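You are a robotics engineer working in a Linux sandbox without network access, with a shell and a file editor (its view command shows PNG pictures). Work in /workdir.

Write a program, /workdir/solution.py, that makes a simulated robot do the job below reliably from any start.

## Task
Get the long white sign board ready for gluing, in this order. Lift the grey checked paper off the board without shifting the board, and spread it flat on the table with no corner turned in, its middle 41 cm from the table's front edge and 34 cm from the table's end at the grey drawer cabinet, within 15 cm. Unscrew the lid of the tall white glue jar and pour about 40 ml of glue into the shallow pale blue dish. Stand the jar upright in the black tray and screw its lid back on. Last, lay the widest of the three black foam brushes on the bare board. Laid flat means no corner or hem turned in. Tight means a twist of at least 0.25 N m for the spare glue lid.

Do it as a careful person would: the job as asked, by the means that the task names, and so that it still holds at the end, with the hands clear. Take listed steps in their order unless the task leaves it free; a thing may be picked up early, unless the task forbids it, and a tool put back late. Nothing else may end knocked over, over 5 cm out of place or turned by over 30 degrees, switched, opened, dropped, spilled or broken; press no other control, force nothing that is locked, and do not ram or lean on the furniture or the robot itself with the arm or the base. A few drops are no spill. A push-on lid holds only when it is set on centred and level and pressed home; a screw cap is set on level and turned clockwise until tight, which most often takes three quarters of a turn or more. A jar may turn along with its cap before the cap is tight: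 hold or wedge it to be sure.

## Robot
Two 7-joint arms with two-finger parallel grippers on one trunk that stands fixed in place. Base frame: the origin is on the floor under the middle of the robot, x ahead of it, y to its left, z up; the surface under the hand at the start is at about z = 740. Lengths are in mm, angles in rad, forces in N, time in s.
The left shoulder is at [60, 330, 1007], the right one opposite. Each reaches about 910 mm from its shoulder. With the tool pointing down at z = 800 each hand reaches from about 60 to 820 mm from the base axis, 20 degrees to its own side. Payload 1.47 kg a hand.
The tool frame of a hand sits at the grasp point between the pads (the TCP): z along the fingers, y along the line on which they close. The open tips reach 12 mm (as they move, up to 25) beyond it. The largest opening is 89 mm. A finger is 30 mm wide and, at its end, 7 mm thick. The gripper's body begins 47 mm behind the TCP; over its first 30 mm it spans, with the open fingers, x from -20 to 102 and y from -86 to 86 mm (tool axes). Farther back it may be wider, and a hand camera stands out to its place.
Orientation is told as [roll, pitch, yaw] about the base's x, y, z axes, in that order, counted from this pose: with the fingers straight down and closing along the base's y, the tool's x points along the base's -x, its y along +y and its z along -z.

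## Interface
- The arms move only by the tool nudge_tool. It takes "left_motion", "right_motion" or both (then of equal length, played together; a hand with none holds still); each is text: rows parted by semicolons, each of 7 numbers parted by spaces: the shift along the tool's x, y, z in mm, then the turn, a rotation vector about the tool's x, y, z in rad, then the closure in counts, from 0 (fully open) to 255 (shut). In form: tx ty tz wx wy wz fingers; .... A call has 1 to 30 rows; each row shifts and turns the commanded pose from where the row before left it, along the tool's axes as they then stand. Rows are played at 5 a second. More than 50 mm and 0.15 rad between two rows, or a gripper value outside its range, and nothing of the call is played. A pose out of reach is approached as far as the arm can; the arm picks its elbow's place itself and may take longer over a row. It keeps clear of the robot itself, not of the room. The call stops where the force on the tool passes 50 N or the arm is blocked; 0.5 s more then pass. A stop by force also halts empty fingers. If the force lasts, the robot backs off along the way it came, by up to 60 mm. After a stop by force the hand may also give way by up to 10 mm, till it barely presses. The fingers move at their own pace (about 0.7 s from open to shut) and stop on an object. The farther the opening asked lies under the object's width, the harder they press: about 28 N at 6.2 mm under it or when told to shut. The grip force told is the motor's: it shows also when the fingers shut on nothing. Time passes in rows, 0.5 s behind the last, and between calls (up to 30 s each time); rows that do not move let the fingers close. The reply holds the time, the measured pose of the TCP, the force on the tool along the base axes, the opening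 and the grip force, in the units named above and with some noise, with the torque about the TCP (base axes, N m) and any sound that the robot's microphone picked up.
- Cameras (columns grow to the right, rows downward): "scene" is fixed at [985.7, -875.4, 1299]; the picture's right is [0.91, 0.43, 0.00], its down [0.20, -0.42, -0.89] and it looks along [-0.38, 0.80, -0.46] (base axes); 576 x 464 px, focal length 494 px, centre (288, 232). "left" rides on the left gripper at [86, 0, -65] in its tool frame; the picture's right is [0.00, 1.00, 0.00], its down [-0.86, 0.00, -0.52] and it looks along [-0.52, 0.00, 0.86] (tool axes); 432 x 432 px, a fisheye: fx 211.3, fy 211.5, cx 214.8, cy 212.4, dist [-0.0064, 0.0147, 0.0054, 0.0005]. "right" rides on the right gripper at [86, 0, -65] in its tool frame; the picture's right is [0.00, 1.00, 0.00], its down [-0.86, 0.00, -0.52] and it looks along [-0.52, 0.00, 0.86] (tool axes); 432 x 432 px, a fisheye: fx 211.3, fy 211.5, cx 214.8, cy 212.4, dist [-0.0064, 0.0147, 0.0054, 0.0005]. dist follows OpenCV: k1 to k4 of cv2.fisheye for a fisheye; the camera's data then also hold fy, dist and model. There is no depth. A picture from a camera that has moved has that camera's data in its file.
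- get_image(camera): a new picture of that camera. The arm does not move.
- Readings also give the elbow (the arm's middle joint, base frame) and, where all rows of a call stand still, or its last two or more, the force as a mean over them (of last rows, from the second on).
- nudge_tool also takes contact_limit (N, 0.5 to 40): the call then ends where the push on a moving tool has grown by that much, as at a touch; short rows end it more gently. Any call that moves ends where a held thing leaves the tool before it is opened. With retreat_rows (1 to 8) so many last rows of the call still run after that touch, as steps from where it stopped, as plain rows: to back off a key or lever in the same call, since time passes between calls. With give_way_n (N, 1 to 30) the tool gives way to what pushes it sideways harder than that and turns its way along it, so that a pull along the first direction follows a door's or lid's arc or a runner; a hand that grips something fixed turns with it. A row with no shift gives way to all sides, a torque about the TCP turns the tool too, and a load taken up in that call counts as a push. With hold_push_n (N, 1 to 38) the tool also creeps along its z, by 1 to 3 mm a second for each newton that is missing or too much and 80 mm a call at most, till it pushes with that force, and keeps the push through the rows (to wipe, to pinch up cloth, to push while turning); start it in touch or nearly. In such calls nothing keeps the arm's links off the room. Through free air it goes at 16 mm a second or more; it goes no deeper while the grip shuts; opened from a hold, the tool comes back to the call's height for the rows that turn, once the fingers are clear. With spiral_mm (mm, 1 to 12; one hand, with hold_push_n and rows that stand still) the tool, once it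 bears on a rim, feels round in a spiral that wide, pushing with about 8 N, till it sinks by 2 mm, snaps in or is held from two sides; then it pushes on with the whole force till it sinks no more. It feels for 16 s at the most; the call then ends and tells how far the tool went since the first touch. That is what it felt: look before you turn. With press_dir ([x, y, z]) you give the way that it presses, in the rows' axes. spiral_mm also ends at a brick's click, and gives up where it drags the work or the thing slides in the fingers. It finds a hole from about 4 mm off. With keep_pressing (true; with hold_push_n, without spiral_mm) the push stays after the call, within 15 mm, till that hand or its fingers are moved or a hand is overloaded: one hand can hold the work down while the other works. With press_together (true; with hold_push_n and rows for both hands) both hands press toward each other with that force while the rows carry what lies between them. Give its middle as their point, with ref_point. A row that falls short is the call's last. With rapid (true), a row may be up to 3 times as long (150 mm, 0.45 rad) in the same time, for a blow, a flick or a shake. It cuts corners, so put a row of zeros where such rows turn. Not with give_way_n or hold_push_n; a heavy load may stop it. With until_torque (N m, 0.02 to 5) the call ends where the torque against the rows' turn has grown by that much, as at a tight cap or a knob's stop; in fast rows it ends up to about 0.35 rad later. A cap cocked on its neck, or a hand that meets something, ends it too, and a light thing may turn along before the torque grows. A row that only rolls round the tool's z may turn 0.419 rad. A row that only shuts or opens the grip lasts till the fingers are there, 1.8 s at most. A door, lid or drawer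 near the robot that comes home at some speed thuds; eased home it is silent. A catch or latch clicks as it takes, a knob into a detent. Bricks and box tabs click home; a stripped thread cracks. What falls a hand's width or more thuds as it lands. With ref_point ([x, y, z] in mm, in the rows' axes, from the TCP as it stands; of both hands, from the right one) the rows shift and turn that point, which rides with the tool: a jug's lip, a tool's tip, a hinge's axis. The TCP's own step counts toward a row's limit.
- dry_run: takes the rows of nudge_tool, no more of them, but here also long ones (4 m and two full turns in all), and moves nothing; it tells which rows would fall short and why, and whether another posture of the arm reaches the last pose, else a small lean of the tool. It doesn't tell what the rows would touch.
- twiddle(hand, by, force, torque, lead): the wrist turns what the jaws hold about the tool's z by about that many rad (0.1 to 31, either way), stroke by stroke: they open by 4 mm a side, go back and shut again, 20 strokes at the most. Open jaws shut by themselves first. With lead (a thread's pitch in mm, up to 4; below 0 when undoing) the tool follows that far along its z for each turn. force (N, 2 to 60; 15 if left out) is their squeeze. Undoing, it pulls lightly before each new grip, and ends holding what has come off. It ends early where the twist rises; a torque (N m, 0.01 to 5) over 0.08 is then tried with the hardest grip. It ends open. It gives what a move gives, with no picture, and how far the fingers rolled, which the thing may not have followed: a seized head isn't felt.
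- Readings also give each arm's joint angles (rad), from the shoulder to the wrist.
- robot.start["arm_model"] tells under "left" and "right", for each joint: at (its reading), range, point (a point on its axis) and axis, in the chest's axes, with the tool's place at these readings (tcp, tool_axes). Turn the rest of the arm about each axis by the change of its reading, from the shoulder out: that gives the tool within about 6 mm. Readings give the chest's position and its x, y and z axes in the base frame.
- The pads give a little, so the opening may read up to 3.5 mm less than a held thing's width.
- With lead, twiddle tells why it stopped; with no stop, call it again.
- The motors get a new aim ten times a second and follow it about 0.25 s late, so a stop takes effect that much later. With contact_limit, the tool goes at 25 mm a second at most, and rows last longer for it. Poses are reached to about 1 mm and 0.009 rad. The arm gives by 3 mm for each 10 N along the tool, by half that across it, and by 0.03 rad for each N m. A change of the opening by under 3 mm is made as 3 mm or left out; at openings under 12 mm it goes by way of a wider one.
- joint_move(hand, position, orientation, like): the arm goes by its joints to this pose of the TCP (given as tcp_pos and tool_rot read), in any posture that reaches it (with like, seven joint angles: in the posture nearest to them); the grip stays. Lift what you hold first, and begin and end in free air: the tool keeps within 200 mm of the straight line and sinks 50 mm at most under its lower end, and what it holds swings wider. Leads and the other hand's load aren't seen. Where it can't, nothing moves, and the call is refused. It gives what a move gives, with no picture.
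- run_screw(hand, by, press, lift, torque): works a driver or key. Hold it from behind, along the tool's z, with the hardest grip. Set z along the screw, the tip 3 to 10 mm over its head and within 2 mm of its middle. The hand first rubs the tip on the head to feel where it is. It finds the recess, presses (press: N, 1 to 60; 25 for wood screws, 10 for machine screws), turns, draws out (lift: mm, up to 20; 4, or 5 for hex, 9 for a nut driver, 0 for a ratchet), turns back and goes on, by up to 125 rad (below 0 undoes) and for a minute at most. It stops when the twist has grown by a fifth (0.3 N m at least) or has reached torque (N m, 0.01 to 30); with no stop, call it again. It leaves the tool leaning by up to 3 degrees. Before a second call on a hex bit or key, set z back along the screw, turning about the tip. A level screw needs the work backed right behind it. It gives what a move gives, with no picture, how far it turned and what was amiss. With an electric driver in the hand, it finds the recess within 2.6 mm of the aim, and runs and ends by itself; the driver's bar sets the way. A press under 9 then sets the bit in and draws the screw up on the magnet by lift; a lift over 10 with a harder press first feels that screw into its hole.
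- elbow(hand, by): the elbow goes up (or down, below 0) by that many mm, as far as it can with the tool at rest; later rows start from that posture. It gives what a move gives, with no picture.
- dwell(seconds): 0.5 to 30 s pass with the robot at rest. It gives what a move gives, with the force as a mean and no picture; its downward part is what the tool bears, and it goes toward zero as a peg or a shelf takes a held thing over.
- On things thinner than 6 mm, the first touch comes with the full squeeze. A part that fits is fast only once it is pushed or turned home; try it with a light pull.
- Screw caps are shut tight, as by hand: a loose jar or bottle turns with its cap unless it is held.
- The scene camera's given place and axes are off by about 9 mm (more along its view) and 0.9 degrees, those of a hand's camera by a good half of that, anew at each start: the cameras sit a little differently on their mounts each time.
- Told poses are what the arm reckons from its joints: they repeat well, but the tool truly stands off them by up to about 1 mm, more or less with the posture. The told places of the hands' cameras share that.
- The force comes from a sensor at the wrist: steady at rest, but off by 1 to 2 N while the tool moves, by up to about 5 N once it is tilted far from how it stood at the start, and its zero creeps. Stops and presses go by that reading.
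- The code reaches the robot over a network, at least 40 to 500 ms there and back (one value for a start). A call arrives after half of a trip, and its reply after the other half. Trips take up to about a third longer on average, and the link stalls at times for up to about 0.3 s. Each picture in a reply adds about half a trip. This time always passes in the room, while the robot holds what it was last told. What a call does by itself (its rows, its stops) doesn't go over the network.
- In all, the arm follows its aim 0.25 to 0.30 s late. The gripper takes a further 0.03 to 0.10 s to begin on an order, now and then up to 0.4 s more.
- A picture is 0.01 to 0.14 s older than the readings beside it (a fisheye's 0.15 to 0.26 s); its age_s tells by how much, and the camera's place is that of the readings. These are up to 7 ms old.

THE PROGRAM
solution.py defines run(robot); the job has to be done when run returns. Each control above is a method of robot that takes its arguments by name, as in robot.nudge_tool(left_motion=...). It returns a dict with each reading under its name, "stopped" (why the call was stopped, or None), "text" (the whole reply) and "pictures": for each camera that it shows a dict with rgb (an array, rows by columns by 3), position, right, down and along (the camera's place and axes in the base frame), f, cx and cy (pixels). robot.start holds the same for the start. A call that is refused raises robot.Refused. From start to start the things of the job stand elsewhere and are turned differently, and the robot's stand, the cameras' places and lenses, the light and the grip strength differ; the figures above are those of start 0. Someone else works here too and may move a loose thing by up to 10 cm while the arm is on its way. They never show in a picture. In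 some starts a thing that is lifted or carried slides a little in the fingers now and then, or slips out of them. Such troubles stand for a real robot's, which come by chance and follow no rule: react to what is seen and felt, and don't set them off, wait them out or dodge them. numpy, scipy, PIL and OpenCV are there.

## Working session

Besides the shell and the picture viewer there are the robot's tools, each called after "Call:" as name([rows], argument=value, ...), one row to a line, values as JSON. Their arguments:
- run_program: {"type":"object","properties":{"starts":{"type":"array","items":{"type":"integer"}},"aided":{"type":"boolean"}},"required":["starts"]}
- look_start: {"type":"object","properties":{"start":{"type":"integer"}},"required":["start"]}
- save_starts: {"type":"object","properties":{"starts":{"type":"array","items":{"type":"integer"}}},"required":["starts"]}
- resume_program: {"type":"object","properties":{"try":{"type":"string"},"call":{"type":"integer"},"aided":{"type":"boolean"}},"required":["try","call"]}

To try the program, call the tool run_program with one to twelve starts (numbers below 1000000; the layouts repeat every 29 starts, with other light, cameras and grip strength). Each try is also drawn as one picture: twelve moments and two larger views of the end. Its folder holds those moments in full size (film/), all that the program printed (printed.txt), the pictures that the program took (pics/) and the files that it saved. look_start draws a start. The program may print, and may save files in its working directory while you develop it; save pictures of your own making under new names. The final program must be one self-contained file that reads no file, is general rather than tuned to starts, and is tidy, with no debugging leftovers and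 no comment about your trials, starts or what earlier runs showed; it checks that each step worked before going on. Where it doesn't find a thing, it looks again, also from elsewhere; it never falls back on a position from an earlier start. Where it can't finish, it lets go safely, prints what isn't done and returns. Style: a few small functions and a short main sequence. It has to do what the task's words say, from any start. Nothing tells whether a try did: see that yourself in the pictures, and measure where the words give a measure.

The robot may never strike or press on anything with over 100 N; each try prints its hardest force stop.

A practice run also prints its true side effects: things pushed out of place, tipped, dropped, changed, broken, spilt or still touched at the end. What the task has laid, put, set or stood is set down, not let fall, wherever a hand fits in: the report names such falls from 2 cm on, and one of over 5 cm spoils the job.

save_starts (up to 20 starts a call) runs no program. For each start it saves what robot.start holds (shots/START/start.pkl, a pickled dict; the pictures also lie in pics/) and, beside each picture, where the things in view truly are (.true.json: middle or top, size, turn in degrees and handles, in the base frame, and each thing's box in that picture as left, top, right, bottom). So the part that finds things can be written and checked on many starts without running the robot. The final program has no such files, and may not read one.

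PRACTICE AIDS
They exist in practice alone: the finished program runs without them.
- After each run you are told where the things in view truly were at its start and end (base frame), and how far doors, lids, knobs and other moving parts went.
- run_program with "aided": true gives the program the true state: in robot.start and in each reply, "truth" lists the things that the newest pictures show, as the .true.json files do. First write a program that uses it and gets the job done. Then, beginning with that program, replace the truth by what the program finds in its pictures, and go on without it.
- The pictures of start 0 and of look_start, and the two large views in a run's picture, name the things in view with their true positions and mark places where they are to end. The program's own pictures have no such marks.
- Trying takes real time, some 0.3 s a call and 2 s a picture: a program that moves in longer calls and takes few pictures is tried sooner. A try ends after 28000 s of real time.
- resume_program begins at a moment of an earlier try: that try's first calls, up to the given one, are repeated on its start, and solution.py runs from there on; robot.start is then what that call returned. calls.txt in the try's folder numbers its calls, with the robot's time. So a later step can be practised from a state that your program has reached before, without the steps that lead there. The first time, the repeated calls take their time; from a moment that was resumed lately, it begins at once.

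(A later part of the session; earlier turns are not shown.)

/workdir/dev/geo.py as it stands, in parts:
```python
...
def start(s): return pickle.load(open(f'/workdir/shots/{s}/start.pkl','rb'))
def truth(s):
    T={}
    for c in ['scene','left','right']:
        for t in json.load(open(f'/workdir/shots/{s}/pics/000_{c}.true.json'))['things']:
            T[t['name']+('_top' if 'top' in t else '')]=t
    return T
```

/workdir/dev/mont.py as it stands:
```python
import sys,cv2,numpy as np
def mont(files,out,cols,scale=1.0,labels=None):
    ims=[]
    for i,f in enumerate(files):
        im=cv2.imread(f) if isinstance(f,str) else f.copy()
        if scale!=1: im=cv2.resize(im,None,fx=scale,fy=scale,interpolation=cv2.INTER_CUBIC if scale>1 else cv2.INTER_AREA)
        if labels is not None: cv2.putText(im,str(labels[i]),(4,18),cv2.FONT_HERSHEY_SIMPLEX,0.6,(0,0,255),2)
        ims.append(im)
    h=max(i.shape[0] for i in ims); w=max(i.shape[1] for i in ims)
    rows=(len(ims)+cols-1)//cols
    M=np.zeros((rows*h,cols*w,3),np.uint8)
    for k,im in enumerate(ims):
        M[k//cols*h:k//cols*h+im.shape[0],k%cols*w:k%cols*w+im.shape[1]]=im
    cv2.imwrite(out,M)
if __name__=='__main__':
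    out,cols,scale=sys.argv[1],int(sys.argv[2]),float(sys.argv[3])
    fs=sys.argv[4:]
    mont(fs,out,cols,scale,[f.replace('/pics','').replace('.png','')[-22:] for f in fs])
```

```bash
cd /workdir; cat dev/parts/b_vision.py; cat dev/parts/b_truth.py; cat dev/parts/z_aid.py; cat dev/vis.py; cat dev/t1.py; cat dev/geo.py
```

```text
# ---------------------------------------------------------------- pictures

FREE_ROWS = 240


def project(picture, points):
    """The pixels (column, row) at which a hand camera's picture shows points."""
    rays = points - picture["position"]
    x, y, z = (rays @ np.array(picture[axis]) for axis in ("right", "down", "along"))
    off = np.hypot(x, y).clip(1e-9)
    angle = np.arctan2(off, z)
    scale = angle * (1 + sum(k * angle ** (2 * n + 2) for n, k in enumerate(picture["dist"]))) / off
    return picture["cx"] + picture["f"] * scale * x, picture["cy"] + picture["fy"] * scale * y


def colours(picture, points, rows=FREE_ROWS):
    """The colours at a sheet of points, with the table's white as 1; NaN where the picture does not show them."""
    if "balanced" not in picture:
        rgb = picture["rgb"].astype(np.float32)
        part = rgb[30:FREE_ROWS, 50:-50].reshape(-1, 3)
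        grey = part.mean(1)
        sound = part[(grey > 0.6 * np.percentile(grey, 92)) & (part.max(1) < 250)]
        cast = np.median(sound / sound.mean(1, keepdims=True), axis=0) if len(sound) > 200 else np.ones(3)
        white = np.percentile(grey, 88)
        picture["balanced"] = np.minimum(rgb / cast, 254 / cast.max()).astype(np.float32) / min(white, 254 / cast.max())
    u, v = project(picture, points)
    seen = cv2.remap(picture["balanced"], u.astype(np.float32), v.astype(np.float32), cv2.INTER_LINEAR)
    hidden = (v < 1) | (v > rows) | (u < 1) | (u > picture["rgb"].shape[1] - 2) | (np.hypot(u - picture["cx"], v - picture["cy"]) > 232)
    rays = points - picture["position"]
    rays /= np.linalg.norm(rays, axis=-1, keepdims=True)
    for centre, radius in picture.get("in_front", ()):
        hidden |= np.linalg.norm(np.cross(rays, centre - picture["position"]), axis=-1) < radius
    seen[hidden] = np.nan
    return seen


def warmth(rgb):
    return (rgb[..., 0] - rgb[..., 2]) / (rgb[..., 0] + rgb[..., 2] + 0.2)


def teal(rgb):
    return (rgb[..., 1] + rgb[..., 2] - 2 * rgb[..., 0]) / (rgb[..., 1] + rgb[..., 2] + 2 * rgb[..., 0] + 0.4)


def ramp(values, none, full):
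    return np.clip((values - none) / (full - none), 0, 1)


class Plan:
    """The pictures put together as a map of the level z, each place taken from the steepest view of it."""

    def __init__(self, pictures, near, z, cell):
        low, high = ([130, -800], [1250, 1050]) if near is None else (near[0][:2] - near[1], near[0][:2] + near[1])
        self.low, self.cell = np.array(low, float), cell
        self.x, self.y = np.meshgrid(np.arange(low[0], high[0], cell), np.arange(low[1], high[1], cell), indexing="ij")
        points = np.stack([self.x, self.y, np.full_like(self.x, z)], -1)
        self.rgb, nearest = np.ones(points.shape, np.float32), np.full(self.x.shape, np.inf)
        for picture in pictures:
            seen = colours(picture, points)
            distance = np.linalg.norm(points - picture["position"], axis=-1)
            better = np.isfinite(seen[..., 0]) & (distance < nearest) & (distance < 2.4 * (picture["position"][2] - z))
            self.rgb[better], nearest[better] = seen[better], distance[better]
        self.known = np.isfinite(nearest)
        self.light = self.rgb.mean(2)

    def blur(self, image, mm):
        return cv2.GaussianBlur(image.astype(np.float32), (0, 0), mm / self.cell)

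    def best(self, pattern, azimuths, least):
        """Where a pattern fits best, if its score reaches least.

        The pattern lists (weight, map, points): each adds the map's mean over the points, given along and across.
        """
        known = self.known.astype(np.float32)
        size = int(max(np.linalg.norm(points, axis=1).max() for _, _, points in pattern) / self.cell) + 1
        found = []
        for azimuth in azimuths:
            score = 0
            for weight, image, points in pattern:
                kernel = np.zeros((2 * size + 1,) * 2, np.float32)
                np.add.at(kernel, tuple(np.round(points @ turn(-azimuth * UP)[:2, :2] / self.cell + size).astype(int).T), 1 / len(points))
                total, share = (cv2.filter2D(np.float32(a), -1, kernel, borderType=cv2.BORDER_CONSTANT) for a in (image * known, known))
                score = score + weight * total / share.clip(0.6 if weight > 0 else 0.2)
            cell = np.unravel_index(score.argmax(), score.shape)
            found.append((score[cell], self.x[cell], self.y[cell], 100 * azimuth))

        def misfit(guess):
            total = 0
            for weight, image, points in pattern:
                cells = ((points @ turn(-guess[2] / 100 * UP)[:2, :2] + guess[:2] - self.low) / self.cell).T
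                values, share = (ndimage.map_coordinates(a, cells, order=1).mean() for a in (image * known, known))
                total -= weight * values / max(share, 0.6 if weight > 0 else 0.2)
            return total

        guess = np.array(max(found)[1:])
        fit = minimize(misfit, guess, method="Nelder-Mead", options={"initial_simplex": guess + 4 * np.eye(4, 3), "xatol": 0.2})
        self.score = -fit.fun  # AID
        SCORES.append(self.score)  # AID
        return Spot(at_height(fit.x, TABLE), fit.x[2] / 100) if -fit.fun >= least else None


SCORES = []  # AID


def patch(along, across, step=2.0):
    """The points of a rectangle, from its bounds along and across."""
    axes = [np.linspace(low, high, int((high - low) / step) + 1) for low, high in (along, across)]
    return np.stack(np.meshgrid(*axes), -1).reshape(-1, 2)


def frame(size, inner, outer, step=2.0):
    """The points that lie between inner and outer outside the edge of a rectangle."""
    half = np.array(size) / 2
    points = patch((-half[0] - outer, half[0] + outer), (-half[1] - outer, half[1] + outer), step)
    return points[(np.abs(points) - half).max(1) >= inner]


def ring(inner, outer, step=2.0):
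    points = patch((-outer, outer), (-outer, outer), step)
    radii = np.linalg.norm(points, axis=1)
    return points[(radii >= inner) & (radii <= outer)]


def fit_circle(picture, centre, radius, measure, reach, sign=0, free_height=False, rows=FREE_ROWS):
    """Fits a level circle to the edge near it where measure(colour) changes; sign is that of the change outward.

    Gives the circle's centre and the share of it that shows as an edge.
    """
    normals = np.array([heading(azimuth) for azimuth in np.linspace(0, 2 * np.pi, 90, endpoint=False)])
    for span in (reach, reach / 2, 2.0):
        offsets = np.arange(-span - 1.5, span + 1.51, 0.25)
        profiles = measure(colours(picture, centre + normals[:, None] * (radius + offsets)[:, None], rows))
        profiles = ndimage.gaussian_filter1d(profiles, 1.0, axis=0, mode="wrap")
        slopes = ndimage.gaussian_filter1d(profiles, 3.0, axis=1, order=1, mode="nearest")
        slopes = np.nan_to_num(sign * slopes if sign else np.abs(slopes))[:, 6:-6]
        edges = centre + normals * (radius + offsets[6:-6][slopes.argmax(1)])[:, None]
        weights = np.sqrt(slopes.max(1).clip(0, 0.004) / 0.004)

        def misses(guess):
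            z = guess[2] if free_height else centre[2]
            moved = edges + (edges - picture["position"]) * (z - centre[2]) / (centre[2] - picture["position"][2])
            return np.linalg.norm(moved[:, :2] - guess[:2], axis=1) - radius

        fit = least_squares(lambda guess: weights * misses(guess), centre, loss="cauchy", f_scale=span / 5).x
        share = np.mean((np.abs(misses(fit)) < 1.0) & (weights > 0.6))
        centre = fit if free_height else at_height(fit, centre[2])
    return centre, share


# ---------------------------------------------------------------- finding things

def around(spot, radius):
    return spot and (spot.point, radius)


def find_paper(pictures, near=None):
    plan = Plan(pictures, around(near, 300), BOARD_TOP, 3.0)
    mean = plan.blur(plan.light, 9)
    grain = np.sqrt(plan.blur((plan.light - plan.blur(plan.light, 5)) ** 2, 9)) / mean.clip(0.1)
    checked = ramp(grain, 0.025, 0.055) * ramp(mean, 0.22, 0.35) * ramp(plan.blur(np.abs(warmth(plan.rgb)), 9), 0.2, 0.12)
    dim = ramp(mean / cv2.dilate(mean, np.ones((75, 75))), 0.93, 0.75) * checked
    inside = patch((-PAPER_SIZE[0] / 2, PAPER_SIZE[0] / 2), (-PAPER_SIZE[1] / 2, PAPER_SIZE[1] / 2), 4)
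    return plan.best([(1, dim, inside), (-0.5, dim, frame(PAPER_SIZE, 2, 24, 4))], np.arange(0, np.pi, 0.13), 0.5)


def find_tray(pictures, near=None):
    plan = Plan(pictures, around(near, 230), TRAY_TOP - 4, 2.5)
    dark = ramp(plan.light, 0.55, 0.3)
    inside = patch((-TRAY_SIZE[0] / 2, TRAY_SIZE[0] / 2), (-TRAY_SIZE[1] / 2, TRAY_SIZE[1] / 2), 3)
    black = dark * ramp(np.abs(warmth(plan.rgb)), 0.15, 0.08)
    return plan.best([(1, black, inside), (-0.6, dark, frame(TRAY_SIZE, 2, 16, 3))], np.arange(0, np.pi, 0.13), 0.6)


def find_dish(pictures, near=None):
    plan = Plan(pictures, around(near, 200), DISH_TOP, 2.5)
    blue = ramp(plan.blur(teal(plan.rgb), 2), 0.015, 0.045)
    return plan.best([(1, blue, ring(DISH_RADIUS - 12, DISH_RADIUS)), (-1, blue, ring(DISH_RADIUS + 2, DISH_RADIUS + 16))], [0.0], 0.5)


def find_brush(pictures, near=None, surface=TABLE):
    """The brush with a head of the widest kind: its neck, and the azimuth from handle to head."""
    plan = Plan(pictures, around(near, 230), surface + 8, 2.5)
    dark = ramp(plan.light, 0.6, 0.4) * ramp(warmth(plan.rgb), 0.12, 0.07)
    wood = ramp(warmth(plan.rgb), 0.04, 0.12) * ramp(plan.light, 0.3, 0.45)
    flanks = [patch(*bounds, 2.5) for way in (-1, 1) for bounds in (((-90, -8), sorted((11 * way, 19 * way))), ((6, 56), sorted((27 * way, 36 * way))))]
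    rims = np.vstack([patch((4, 60), sorted((17 * way, 23 * way)), 2.5) for way in (-1, 1)])
    pattern = [(0.5, wood, patch((-96, 0), (-3, 3))), (-0.5, wood, np.vstack(flanks[::2])), (0.25, dark, patch((0, 62), (-14, 14), 2.5)),
               (0.25, dark, rims), (-0.1, dark, np.vstack(flanks[1::2] + [patch((-14, -3), (-24, 24))]))]
    return plan.best(pattern, np.arange(0, 2 * np.pi, 0.1), 0.6)


def lid_likeness(plan):
    """For each place of the plan, how much it looks like the middle of the plain white lid."""
    light = plan.blur(plan.light, 1.2)
    slope = np.stack(np.gradient(light, plan.cell), -1) * ndimage.binary_erosion(plan.known, iterations=3)[..., None]
    steep = np.linalg.norm(slope, axis=-1)
    axis = np.arange(-16, 17) * plan.cell
    offsets = np.stack(np.meshgrid(axis, axis, indexing="ij"), -1)
    radii = np.linalg.norm(offsets, axis=-1).clip(1e-6)

    def mean(image, where, factor=1.0):
        return cv2.filter2D(np.float32(image), -1, np.float32(factor * where / where.sum()))

    rim, face = np.abs(radii - LID_RADIUS) < 1.8, radii < LID_RADIUS - 6
    edge = -sum(mean(slope[..., k] / (steep + 0.006), rim, offsets[..., k] / radii) for k in (0, 1))
    flaws = ramp(steep, 0.004, 0.02) + ramp(light, 0.8, 0.6) + ramp(np.abs(plan.blur(teal(plan.rgb), 3)), 0.015, 0.04)
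    in_dish = mean(ramp(teal(plan.rgb), 0.02, 0.045), np.abs(radii - LID_RADIUS - 6) < 3)
    return edge - mean(flaws, face) - 0.5 * in_dish, mean(plan.known, radii < LID_RADIUS + 4) > 0.97


def find_lid(pictures, near=None, top=TABLE + LID_ON_JAR):
    """The jar's lid with its top at that height."""
    plans = [Plan([picture], around(near, 170), top, 2.2) for picture in pictures]
    scores, shown = map(np.array, zip(*map(lid_likeness, plans)))
    score = (scores * shown).sum(0) / np.sqrt(shown.sum(0).clip(1))
    cell = np.unravel_index(score.argmax(), score.shape)
    SCORES.append(score[cell])  # AID
    if score[cell] < 0.25:
        return None
    centre = np.array([plans[0].x[cell], plans[0].y[cell], top])
    if len(pictures) == 1:
        centre = fit_circle(pictures[0], centre, LID_RADIUS, lambda rgb: rgb.mean(-1), 4.0, -1)[0]
    return Spot(at_height(centre, TABLE))


# ---------------------------------------------------------------- seeing (truth stand-ins)
def tr(picture):
    return {x['name'] + ('_top' if 'top' in x else ''): x for x in picture['truth']}

def find_paper(picture, near=None):
    t = tr(picture).get('long gingham paper')
    if t is None: return None
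    c = np.array(t['own_corners']); e = max([c[1] - c[0], c[2] - c[1]], key=np.linalg.norm)
    return Spot(at_height(c.mean(0), TABLE), azimuth_of(e))

def _box(name, extra):
    def find(picture, near=None):
        t = tr(picture).get(name)
        return t and Spot(at_height(t['centre'], TABLE), np.radians(t['yaw']) + extra)
    return find
find_board = _box('long sign board', np.pi / 2)
find_tray = _box('black drip tray', np.pi / 2)
find_dish = _box('glue dish', 0)
find_jar = _box('spare glue lid', 0)
find_lid = _box('spare glue lid', 0)
find_mouth = _box('spare glue jar', 0)

def find_brush(picture, near=None):
    T = tr(picture); t, h = T.get('wide foam brush'), T.get('wide foam brush head')
    if t is None or h is None: return None
    a = azimuth_of(np.array(h['centre']) - t['centre'])
    return Spot(at_height(t['centre'], TABLE) + 48 * heading(a), a)

FINDERS = dict(paper=find_paper, board=find_board, tray=find_tray, dish=find_dish, jar=find_jar, brush=find_brush)

def read_table(pictures):
    spots = {}
    for picture in pictures:
        for name, find in FINDERS.items():
            spots[name] = spots.get(name) or find(picture)
        t = tr(picture).get('left of the table_top')
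        if t: corner = np.array([t['top'][0] - 410, t['top'][1] + 340, TABLE])
    return spots, corner, []


class Logged:
    def __init__(s, robot):
        s.r = robot; s.start = robot.start; s.Refused = robot.Refused; s.now = 0.0; s.n = 0
    def __getattr__(s, name):
        f = getattr(s.r, name)
        def call(**kw):
            reply = f(**kw); s.n += 1; s.now = reply.get('time_s', s.now)
            st = reply.get('stopped')
            if st and 'changed by as much' not in st: print('   call', s.n, name, 'STOP', st[:160])
            for k, v in reply.items():
                if 'sound' in k or 'hear' in k or 'micro' in k: print('   call', s.n, k, v)
            return reply
        return call
SKIP=()
import sys,time,glob; sys.path.insert(0,'/workdir/dev')
from geo import start,truth,loadcam; from mont import mont
exec(open('/workdir/dev/parts/a_core.py').read()+open('/workdir/dev/parts/b_vision.py').read())
np.set_printoptions(linewidth=200,suppress=True,precision=2)
def true_spots(s):
    T=truth(s%29 if s>=40 else s); o={}
    c=np.array(T['long gingham paper']['own_corners']); e=max([c[1]-c[0],c[2]-c[1]],key=np.linalg.norm); o['paper']=Spot(c.mean(0),azimuth_of(e))
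    for k,n,x in (('board','long sign board',np.pi/2),('tray','black drip tray',np.pi/2),('dish','glue dish',0),('jar','spare glue jar',0)):
        o[k]=Spot(at_height(T[n]['centre'],TABLE),np.radians(T[n]['yaw'])+x)
    t=T['wide foam brush']; a=np.radians(t['yaw']); o['brush']=Spot(at_height(t['centre'],TABLE)+45*heading(a),a)
    g=T['left of the table_top']['top']; o['corner']=Spot(np.array([g[0]-410,g[1]+340,TABLE]))
    return o
def pic(p):
    p=dict(p); p['position']=np.array(p['position'],float); return p
def err(name,f,t):
    if f is None: return 999,9
    per={'brush':2*np.pi,'dish':1e-9,'jar':1e-9}.get(name,np.pi)
    return apart(f.point,t.point),abs((f.azimuth-t.azimuth+per/2)%per-per/2)
from vis import *
for name,f in (('tray',find_tray),('dish',find_dish),('brush',find_brush),('jar',find_lid)):
    if len(sys.argv)>1 and name not in sys.argv: continue
    out=[]; t0=time.time()
    for s in range(40):
        T=true_spots(s)[name]; P=[pic(start(s)['pictures'][c]) for c in ('left','right')]
        for c,p in zip('lr',P):
            u,v=project(p,T.point+[0,0,95*(name=='jar')])
            if not(35<v<205 and np.hypot(u-215,v-212)<175): continue
            r=f([p],Spot(T.point+[40,-30,0])); out.append((s,c,*err(name,r,T),SCORES[-1]))
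    a=np.array([o[2:] for o in out]); print(name,len(out),'%.2fs'%((time.time()-t0)/len(out)),'err',np.percentile(a[:,0],[50,90,100]),'ang',np.percentile(a[:,1],[50,90,100]),'score',np.percentile(a[:,2],[0,10,50,100]))
    print('  bad',[(o[0],o[1],round(o[2]),round(float(o[4]),2)) for o in out if o[2]>16 or o[3]>0.1])
import numpy as np, cv2, json, pickle
from scipy.spatial.transform import Rotation as Rot
DOWN=np.diag([-1.,1.,-1.])
def project(cam,P):
    P=np.asarray(P,float)-np.asarray(cam['position'])
    x,y,z=P@np.asarray(cam['right']),P@np.asarray(cam['down']),P@np.asarray(cam['along'])
    if 'dist' in cam:
        r=np.maximum(np.hypot(x,y),1e-9); t=np.arctan2(r,z); k=cam['dist']
        s=t*(1+k[0]*t**2+k[1]*t**4+k[2]*t**6+k[3]*t**8)/r
        return np.stack([cam['cx']+cam['f']*s*x,cam['cy']+cam['fy']*s*y],-1)
    z=np.maximum(z,1e-6)
    return np.stack([cam['cx']+cam['f']*x/z,cam['cy']+cam['f']*y/z],-1)
def ortho(cam,x0,x1,y0,y1,z,res):
    # picture: up=+x, left=+y
    xs=np.arange(x1,x0,-res); ys=np.arange(y1,y0,-res)
    X,Y=np.meshgrid(xs,ys,indexing='ij')
    uv=project(cam,np.stack([X,Y,np.full_like(X,z)],-1)).astype(np.float32)
    return cv2.remap(cam['rgb'],uv[...,0],uv[...,1],cv2.INTER_LINEAR)
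def loadcam(path):
    c=json.load(open(path.replace('.png','.json')))
    c={k:(np.array(v) if isinstance(v,list) else v) for k,v in c.items()}
    c['rgb']=cv2.imread(path)[...,::-1].copy(); return c
def start(s): return pickle.load(open(f'/workdir/shots/{s}/start.pkl','rb'))
def truth(s):
    T={}
    for c in ['scene','left','right']:
        for t in json.load(open(f'/workdir/shots/{s}/pics/000_{c}.true.json'))['things']:
            T[t['name']+('_top' if 'top' in t else '')]=t
    return T
```

View /workdir/start0/pics/000_scene.png

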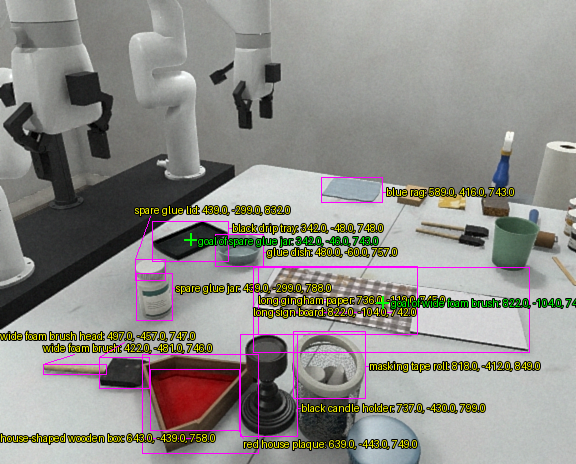

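```bash
cd /workdir; ls runs | tail -30; ls runs/018_start0 runs/018_start0/pics | head -100; cat runs/018_start0/printed.txt | head -90; python3 - <<'E'
import sys; sys.path.insert(0,'dev')
from geo import *
T=truth(0)
for k,t in T.items(): print(k,{a:b for a,b in t.items() if a not in('name','box')})
E
```

```text
003_start3
004_start0
005_start20
006_start0
007_start0
008_start0
009_start0
010_start0
011_start0
012_start0
013_start0
014_start0
015_start0
015_start2
015_start4
015_start8
016_start10
016_start16
016_start3
017_start0
018_start0
018_start21
019_start0
020_start0
021_start0
runs/018_start0:
calls.txt
film
film.png
pics
printed.txt
solution.py

runs/018_start0/pics:
000_left.json
000_left.png
000_right.json
000_right.png
000_scene.json
000_scene.png
002_right.json
002_right.png
005_left.json
005_left.png
007_right.json
007_right.png
010_right.json
010_right.png
012_left.json
012_left.png
015_left.json
015_left.png
019_right.json
019_right.png
021_right.json
021_right.png
029_left.json
029_left.png
034_left.json
034_left.png
036_right.json
036_right.png
108_left.json
108_left.png
109_right.json
109_right.png
113_left.json
113_left.png
116_right.json
116_right.png
120_right.json
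120_right.png
123_right.json
123_right.png
127_right.json
127_right.png
130_right.json
130_right.png
134_right.json
134_right.png
136_right.json
136_right.png
137_left.json
137_left.png
145_right.json
145_right.png
149_left.json
149_left.png
154_left.json
154_left.png
156_right.json
156_right.png
161_left.json
161_left.png
165_left.json
165_left.png
208_left.json
208_left.png
217_right.json
217_right.png
220_right.json
220_right.png
225_right.json
225_right.png
227_right.json
227_right.png
231_right.json
231_right.png
240_right.json
240_right.png
  21.7 survey [225. 510. 740.] {'paper': ([736.0, -118.0], 0.11), 'board': ([822.0, -104.0], np.float64(0.17)), 'tray': ([342.0, -48.0], np.float64(1.26)), 'dish': ([480.0, -60.0], np.float64(-1.57)), 'jar': ([439.0, -299.0], np.float64(2.67)), 'brush': ([468.0, -466.0], 0.31)}
  21.7 hold plan left 0.55 -1.3 [ 1.36  0.52 -0.46  1.82  2.55  0.71 -2.5 ] [ 439. -299.  740.]
  29.9 glance jar right [ 439. -299.] 2.67
  33.3 glance jar right [ 439. -299.] 2.67
  33.3 calibrated [0. 0. 0.] [ 439. -299.  740.]
  52.2 jar held 54.7 [ 436.3 -289.6  798.6] [ 1.26  0.88 -0.37  1.77  2.75  0.99 -2.67] [0.38 0.39 0.08]
  56.5 glance jar right [ 439. -299.] 2.67
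  67.7 lid grip 49.9 [ 0.14  0.69 -0.39] [ 438.7 -299.1  850.6]
  72.0 pull 3.29 [-0.13 -0.95 -3.29] [0.02 0.   0.  ]
  81.7 lid grip 50.8 [-0.03  0.05 -0.32] [ 438.8 -298.9  851.2]
  86.1 pull 3.72 [-0.95 -0.66 -3.72] [-0.02 -0.04  0.  ]
  95.9 lid grip 49.7 [ 0.25  0.25 -0.23] [ 438.8 -299.6  851.5]
 100.2 pull 4.02 [-0.11 -1.26 -4.02] [ 0.02  0.   -0.01]
 109.6 lid grip 50.8 [ 0.18  0.28 -0.17] [ 438.8 -299.4  852.1]
 114.0 pull 3.78 [ 0.09 -0.57 -3.78] [-0.03 -0.04  0.  ]
 123.3 lid grip 49.9 [ 0.13  0.09 -0.36] [ 438.8 -299.3  852.6]
 127.6 pull 3.64 [ 0.03 -0.49 -3.64] [-0.01 -0.01 -0.01]
 137.4 lid grip 50.4 [ 0.36  0.82 -2.56] [ 439.  -298.8  853.2]
 141.6 pull 0.45 [-0.56 -0.16 -0.45] [ 0.01 -0.03  0.  ]
 145.6 lid off 50.4
 160.3 glance dish right [480. -60.] -1.57
 169.0 pour 50 54.5 49.9
 174.5 pour 62 54.5 49.9
 179.4 pour 68 54.5 49.9
 184.2 pour 74 54.5 49.9
 189.1 pour 80 54.5 49.9
 207.2 glance tray right [342. -48.] 1.26
 213.1 stood [0.27 0.06 3.4 ] [ 1.2   0.44 -0.52  2.71  2.54  1.48 -2.94]
 235.9 lid set [-0.1 -0.1  4.4] [0.07 0.46 0.6 ] 49.9
 240.1 screw [0.4 0.  3.9] [ 0.06 -0.02 -0.23] [ 0.09 -0.06  0.03] None
 248.9 lid grip 50.8 [-0.08 -0.11 -0.4 ] [342.5 -48.4 857.1]
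 252.6 screw [ 0.3 -0.5  3.6] [0.26 0.18 0.37] [ 0.1  -0.02  0.05] None
 260.8 lid grip 49.7 [-0.01  0.01 -0.23] [342.5 -48.4 857.1]
 264.4 screw [ 0.4 -0.6  3.6] [0.06 0.78 0.17] [ 0.04 -0.07  0.03] None
 272.7 lid grip 50.8 [-0.07  0.46 -2.58] [342.6 -48.5 857.8]
 276.4 screw [ 0.3 -0.8  4.3] [-0.34  0.18  0.47] [ 0.08 -0.06  0.04] None
 285.1 lid grip 49.9 [ 0.06 -0.21 -0.22] [342.1 -48.2 857.5]
 288.8 screw [ 0.3 -0.5  4. ] [-0.14  0.28  0.07] [ 0.08 -0.05  0.04] None
 297.4 lid grip 50.8 [-0.13  0.04 -0.31] [342.  -48.2 857.2]
   call 165 nudge_tool STOP stopped in row 11 (right hand): the torque grew by the amount asked; the commanded pose is now the measured one
 301.2 screw [-0.2 -0.3  3.9] [0.36 0.68 0.17] [ 0.04 -0.08 -0.11] stopped in row 11 (right hand): the torque grew by the amount asked; the commanded pose is
 302.7 moment [ 0.04 -0.06 -0.08] [-0.03  0.   -0.13]
 305.4 moment [0.04 0.01 0.28] [-0.03  0.   -0.13]
 308.0 moment [ 0.07 -0.05  0.45] [-0.03  0.   -0.13]
 329.2 glance board right [ 822. -104.] 0.17
 334.3 glance brush right [ 467.72 -466.37] 0.31
 340.0 brush plan right [ 443.91 -473.99  767.  ] [ 0.  0. -1.] [ 687.08 -127.79  772.  ] [ 0.  0. -1.]
 340.0 glance brush right [ 467.72 -466.37] 0.31
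 347.5 brush grip 9.9 [-0.31 -0.41  0.2 ]
 359.9 brush down 9.9 [ 0.52 -0.21  0.  ]
 369.9 glance brush right [ 712.25 -123.52] 0.18
long gingham paper {'centre': [736.0, -119.0, 745.0], 'corners': [[884.0, -177.0, 745.0], [867.0, -28.0, 745.0], [588.0, -60.0, 745.0], [605.0, -209.0, 745.0]], 'top_z': 745.0, 'own_corners': [[588.0, -60.0, 745.0], [605.0, -209.0, 745.0], [884.0, -177.0, 745.0], [867.0, -28.0, 745.0]], 'lies_open': 1.0}
left of the table_top {'top': [635.0, 170.0, 740.0], 'size': [310.0, 320.0], 'yaw': -90.0}
spare glue jar {'centre': [439.0, -299.0, 788.0], 'size': [56.0, 56.0, 96.0], 'yaw': 153.0, 'tilt': 0, 'foot_top_z': [740.0, 836.0]}
glue dish {'centre': [480.0, -60.0, 757.0], 'size': [104.0, 101.0, 33.0], 'yaw': -90.0, 'tilt': 0, 'foot_top_z': [740.0, 773.0]}
black drip tray_top {'top': [342.0, -46.0, 743.0], 'size': [83.0, 134.0], 'yaw': -18.0}
wide foam brush {'centre': [422.0, -481.0, 746.0], 'size': [103.0, 10.0, 10.0], 'yaw': 18.0, 'tilt': 1, 'foot_top_z': [740.0, 751.0]}
long sign board {'centre': [822.0, -104.0, 742.0], 'size': [150.0, 480.0, 5.0], 'yaw': -80.0, 'tilt': 0, 'foot_top_z': [740.0, 745.0]}
spare glue lid {'centre': [439.0, -299.0, 832.0], 'size': [51.0, 50.0, 15.0], 'yaw': 153.0, 'tilt': 0, 'foot_top_z': [824.0, 839.0]}
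black drip tray {'centre': [342.0, -48.0, 748.0], 'size': [99.0, 153.0, 16.0], 'yaw': -18.0, 'tilt': 0, 'foot_top_z': [740.0, 756.0]}
wide foam brush head {'centre': [497.0, -457.0, 747.0], 'corners': [[540.0, -468.0, 747.0], [526.0, -422.0, 747.0], [465.0, -442.0, 747.0], [480.0, -488.0, 747.0]], 'top_z': 753.0}
house-shaped wooden box {'centre': [643.0, -439.0, 758.0], 'size': [157.0, 149.0, 36.0], 'yaw': -130.0, 'tilt': 0, 'foot_top_z': [740.0, 776.0]}
red house plaque {'centre': [639.0, -443.0, 749.0], 'size': [132.0, 127.0, 11.0], 'yaw': -130.0, 'tilt': 0, 'foot_top_z': [743.0, 754.0]}
black candle holder {'centre': [737.0, -430.0, 799.0], 'size': [80.0, 80.0, 119.0], 'yaw': -90.0, 'tilt': 0, 'foot_top_z': [740.0, 859.0]}
masking tape roll {'centre': [818.0, -412.0, 849.0], 'size': [115.0, 91.0, 12.0], 'yaw': -55.0, 'tilt': 0, 'foot_top_z': [843.0, 855.0]}
blue rag {'centre': [589.0, 416.0, 743.0], 'corners': [[665.0, 347.0, 746.0], [654.0, 494.0, 743.0], [507.0, 486.0, 743.0], [519.0, 339.0, 743.0]], 'top_z': 746.0, 'own_corners': [[507.0, 486.0, 743.0], [519.0, 339.0, 743.0], [665.0, 347.0, 746.0], [654.0, 494.0, 743.0]], 'lies_open': 1.0}
```

```bash
cd /workdir; P=runs/018_start0/pics; python3 dev/mont.py v/a.png 3 1.0 $P/002_right.png $P/005_left.png $P/007_right.png $P/010_right.png $P/012_left.png $P/015_left.png;  python3 dev/mont.py v/b.png 4 0.9 $P/019_right.png $P/021_right.png $P/029_left.png $P/034_left.png $P/036_right.png $P/108_left.png $P/109_right.png $P/113_left.png $P/116_right.png $P/136_right.png $P/137_left.png $P/145_right.png; python3 dev/mont.py v/c.png 4 0.9 $P/149_left.png $P/154_left.png $P/156_right.png $P/161_left.png $P/165_left.png $P/208_left.png $P/217_right.png $P/220_right.png $P/225_right.png $P/227_right.png $P/231_right.png $P/240_right.png
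```

```text
(no output)
```

View /workdir/v/a.png

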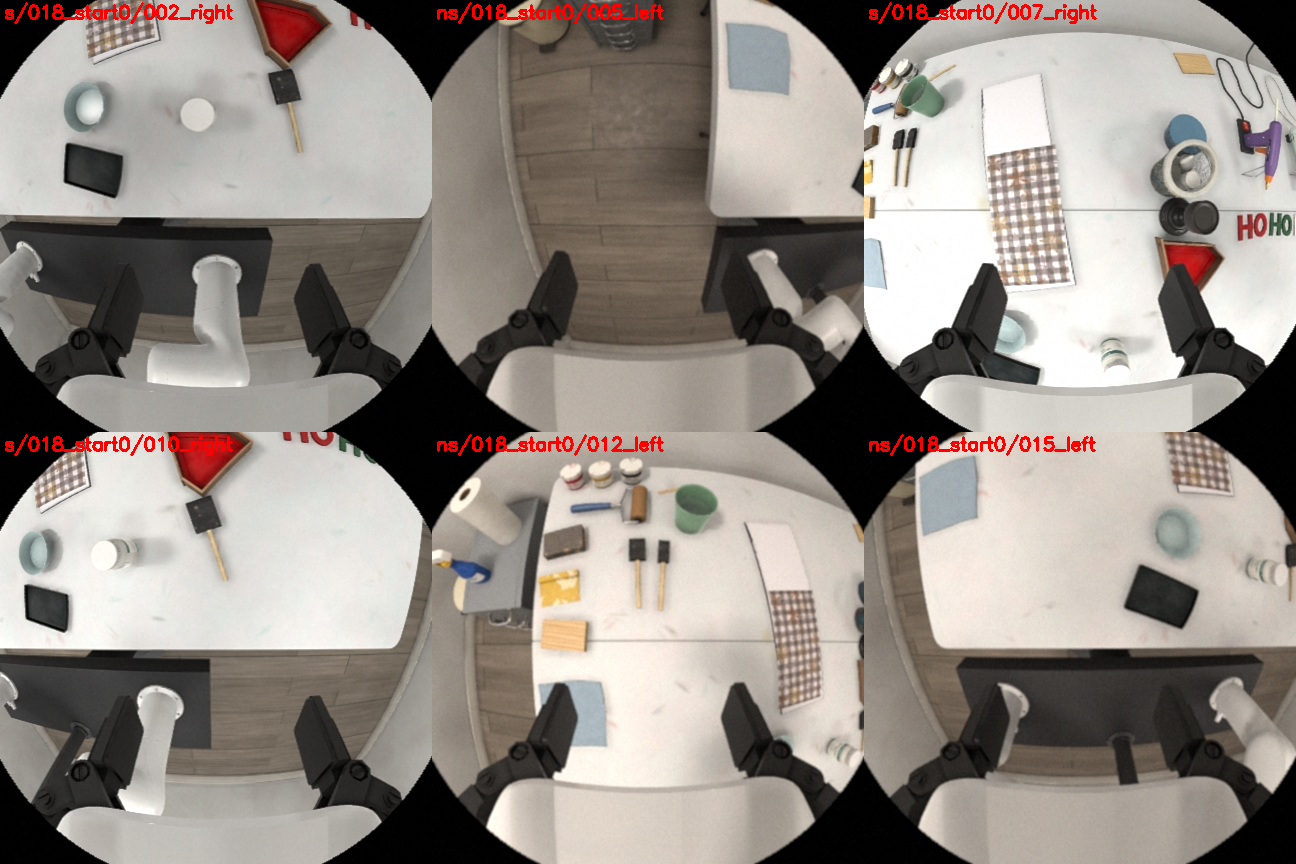

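View /workdir/v/b.png

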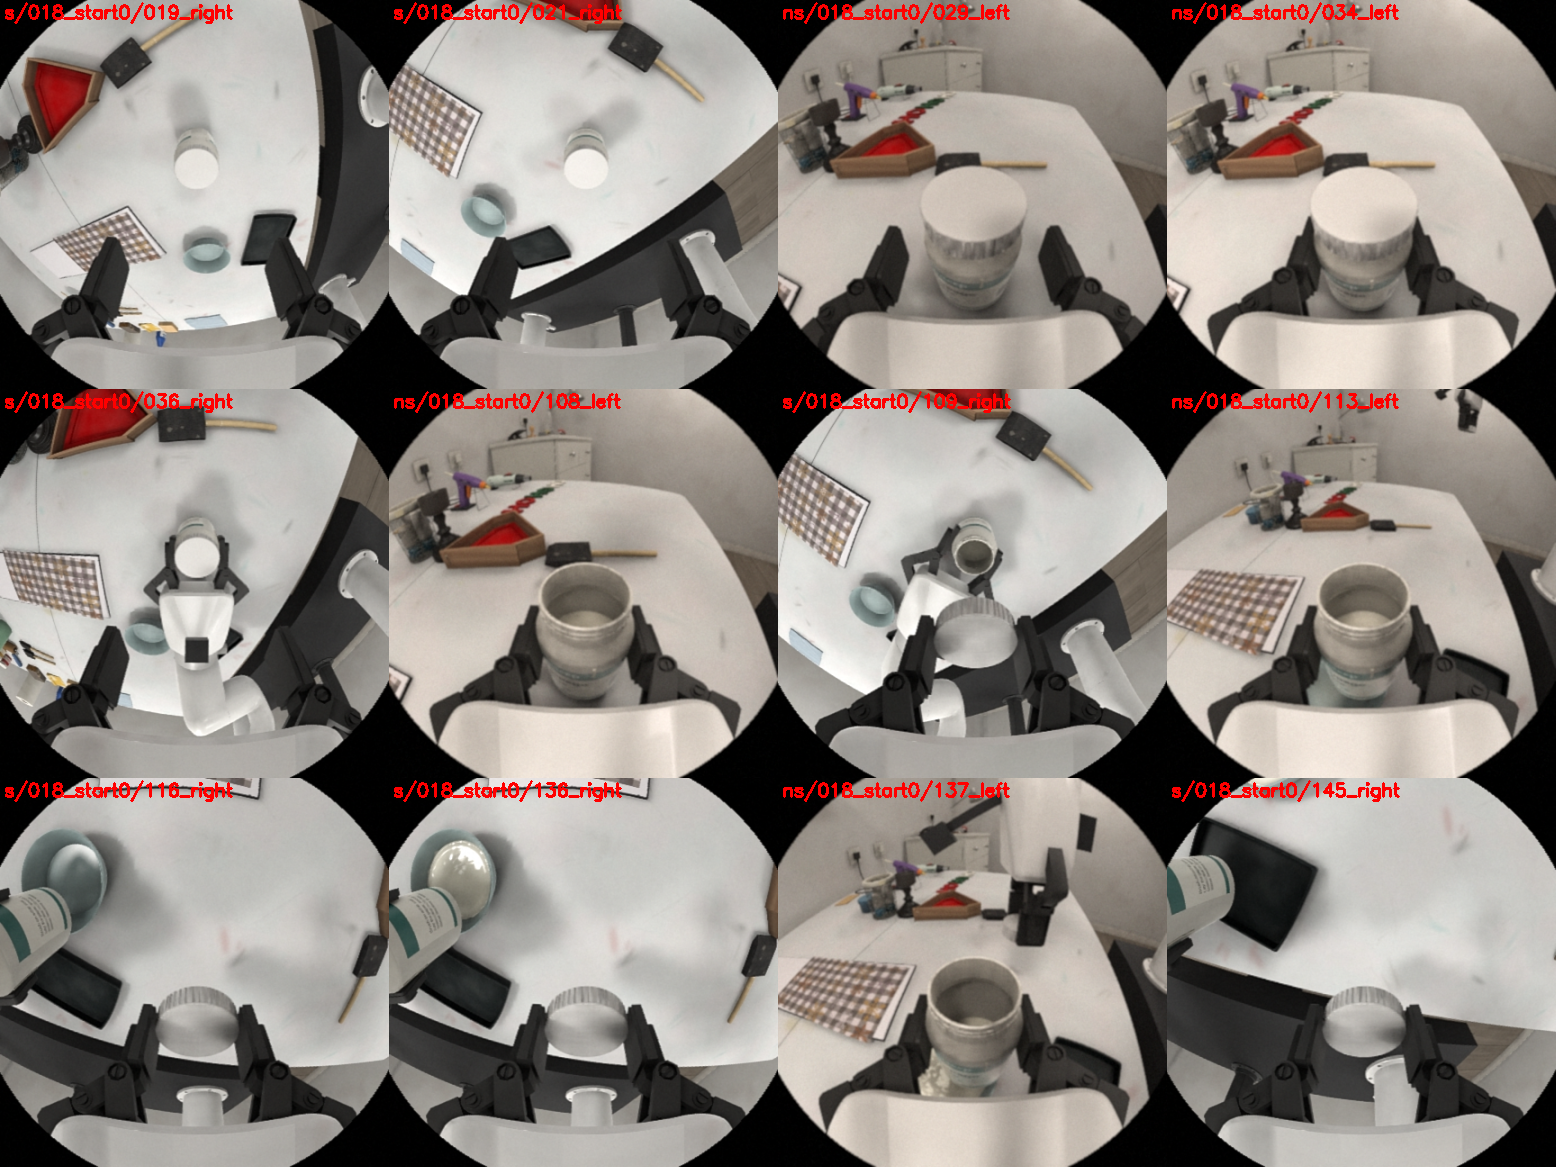

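View /workdir/v/c.png

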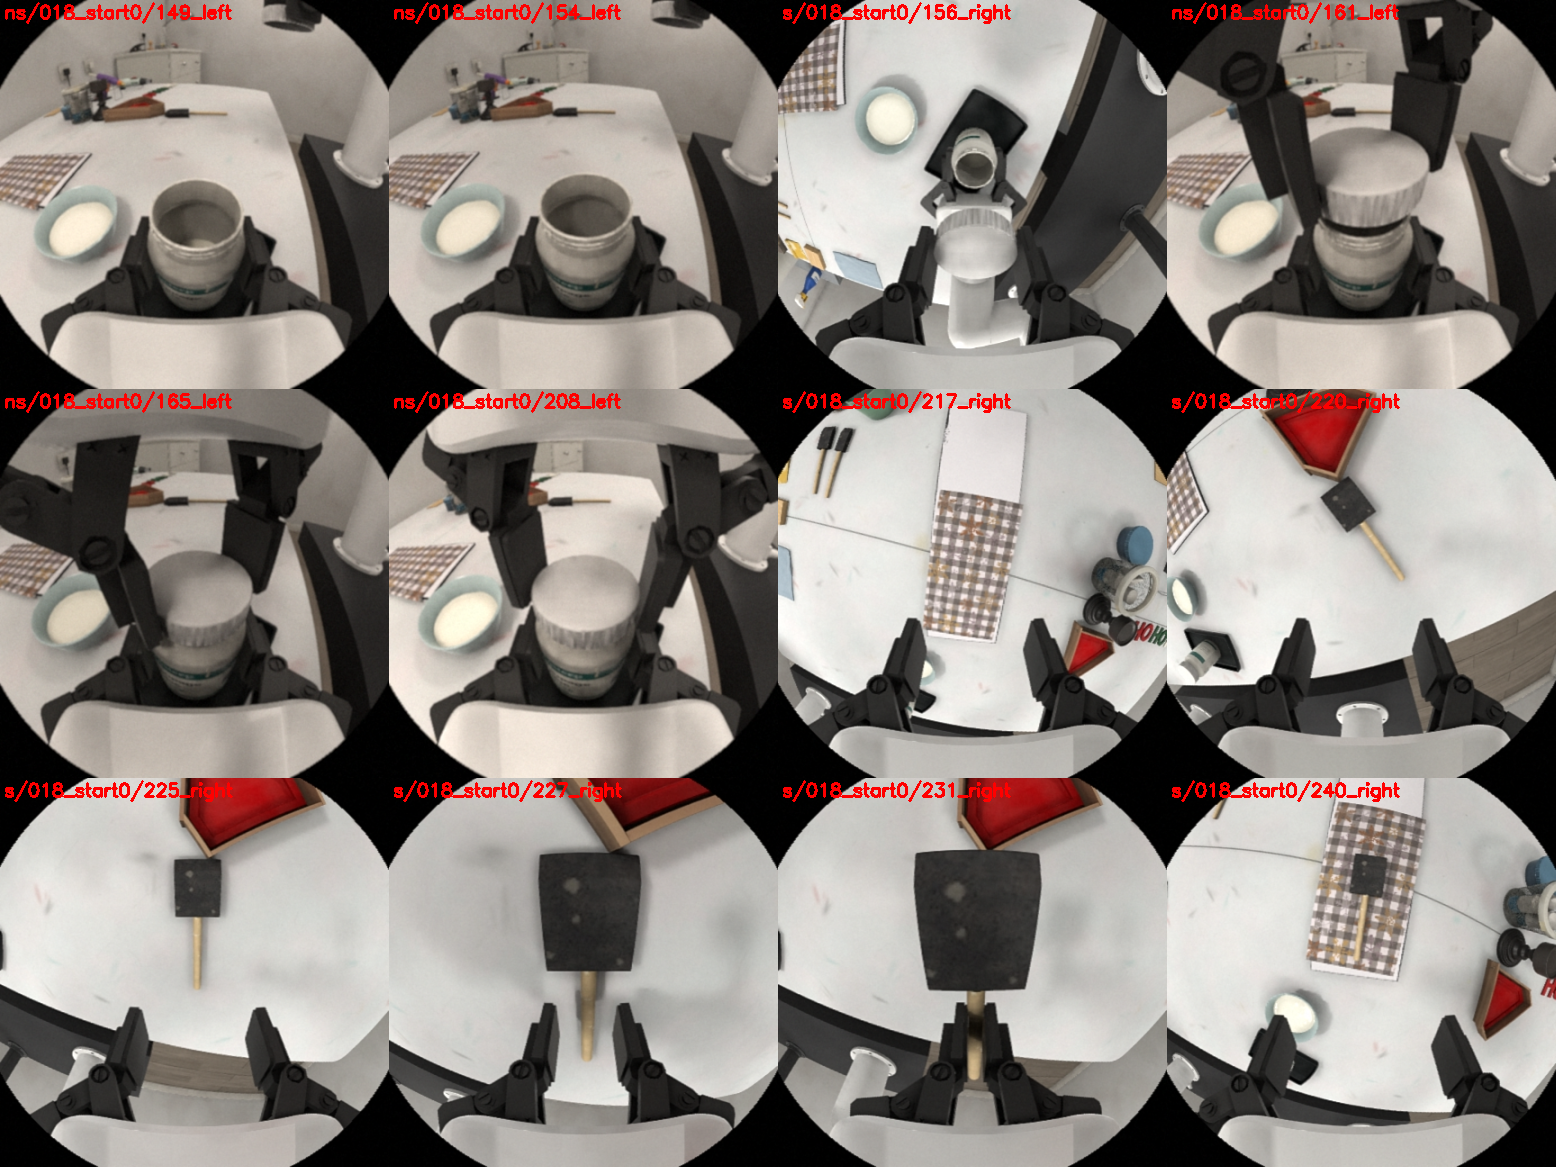

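```bash
cd /workdir; cat dev/parts/x_pour.py; cut -c1-400 runs/020_start0/printed.txt | head -40; ls runs/020_start0; sed -n 28,45p runs/018_start0/calls.txt | cut -c1-200; cat dev/dishv.py; python3 - <<'E'
import pickle
s=pickle.load(open('shots/0/start.pkl','rb')); print(s.keys()); print({k:(v if k!='rgb' else v.shape) for k,v in s['pictures']['left'].items()})
E
```

```text
def run(robot):
    robot = Logged(robot); robot.start = {**robot.start, **MODEL, **robot.dwell(seconds=0.5)}
    b = Bench(robot); holder, turner = b.hands; holder.opening = turner.opening = SHUT
    dish = np.array([480., -60, 740]); azimuth = azimuth_of(holder.rot[:, 2])
    for degrees in STEPS:
        holder.move(pour_pose(holder, dish, azimuth, np.radians(degrees)), swing=0.06)
        robot.dwell(seconds=2); turner.look()
    holder.move(pour_pose(holder, dish, azimuth, 0.9), swing=0.1); robot.dwell(seconds=3); turner.look()
    side = dish + [0, 150, 0]
    holder.move(pour_pose(holder, side, azimuth, 0.9), step=15)
    holder.move(pour_pose(holder, side, azimuth, 2.0), swing=0.06); robot.dwell(seconds=8)
    holder.move(pour_pose(holder, side, azimuth, 0.9), swing=0.1)
calls.txt
film
film.png
pics
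printed.txt
solution.py
28 56.9 s get_image
29 59.0 s nudge_tool
30 60.1 s nudge_tool
31 62.6 s nudge_tool
32 64.0 s nudge_tool
33 66.2 s nudge_tool
34 67.7 s nudge_tool
35 69.5 s nudge_tool
36 70.6 s nudge_tool
37 72.0 s nudge_tool
38 73.2 s nudge_tool
39 74.7 s nudge_tool
40 76.3 s nudge_tool
41 77.9 s nudge_tool
42 80.2 s nudge_tool
43 81.7 s nudge_tool
44 83.4 s nudge_tool
45 84.6 s nudge_tool
import sys,glob; sys.path.insert(0,'/workdir/dev')
from geo import *; from mont import mont
ims=[];lab=[]
for f in sorted(glob.glob('runs/020_start0/pics/*right.png'))+sorted(glob.glob('runs/021_start0/pics/*right.png')):
    c=loadcam(f); uv=project(c,np.array([480,-60,765.])); u,v=uv.astype(int)
    im=cv2.resize(c['rgb'][max(v-70,0):v+70,max(u-65,0):u+65],None,fx=2.3,fy=2.3,interpolation=cv2.INTER_CUBIC); ims.append(im[...,::-1].copy()); lab.append(f[5:8]+f[-14:-10])
mont(ims,'v/a.png',5,1,lab)
dict_keys(['stopped', 'text', 'time_s', 'left_tcp_pos', 'left_tool_rot', 'left_ft_force', 'left_moment', 'left_width', 'left_gripper_force', 'left_joint angles', 'left_elbow', 'right_tcp_pos', 'right_tool_rot', 'right_ft_force', 'right_moment', 'right_width', 'right_gripper_force', 'right_joint angles', 'right_elbow', 'chest position', 'chest axes', 'pictures', 'arm_model'])
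{'position': array([ 369.1,   85. , 1080.1]), 'right': array([2.e-04, 1.e+00, 9.e-04]), 'down': array([ 8.556e-01, -6.000e-04,  5.177e-01]), 'along': array([ 5.177e-01,  7.000e-04, -8.556e-01]), 'f': 211.3, 'cx': 214.8, 'cy': 212.4, 'fy': 211.5, 'dist': array([-0.0064,  0.0147,  0.0054,  0.0005]), 'model': 'fisheye', 'age_s': 0.209, 'rgb': (432, 432, 3)}
```

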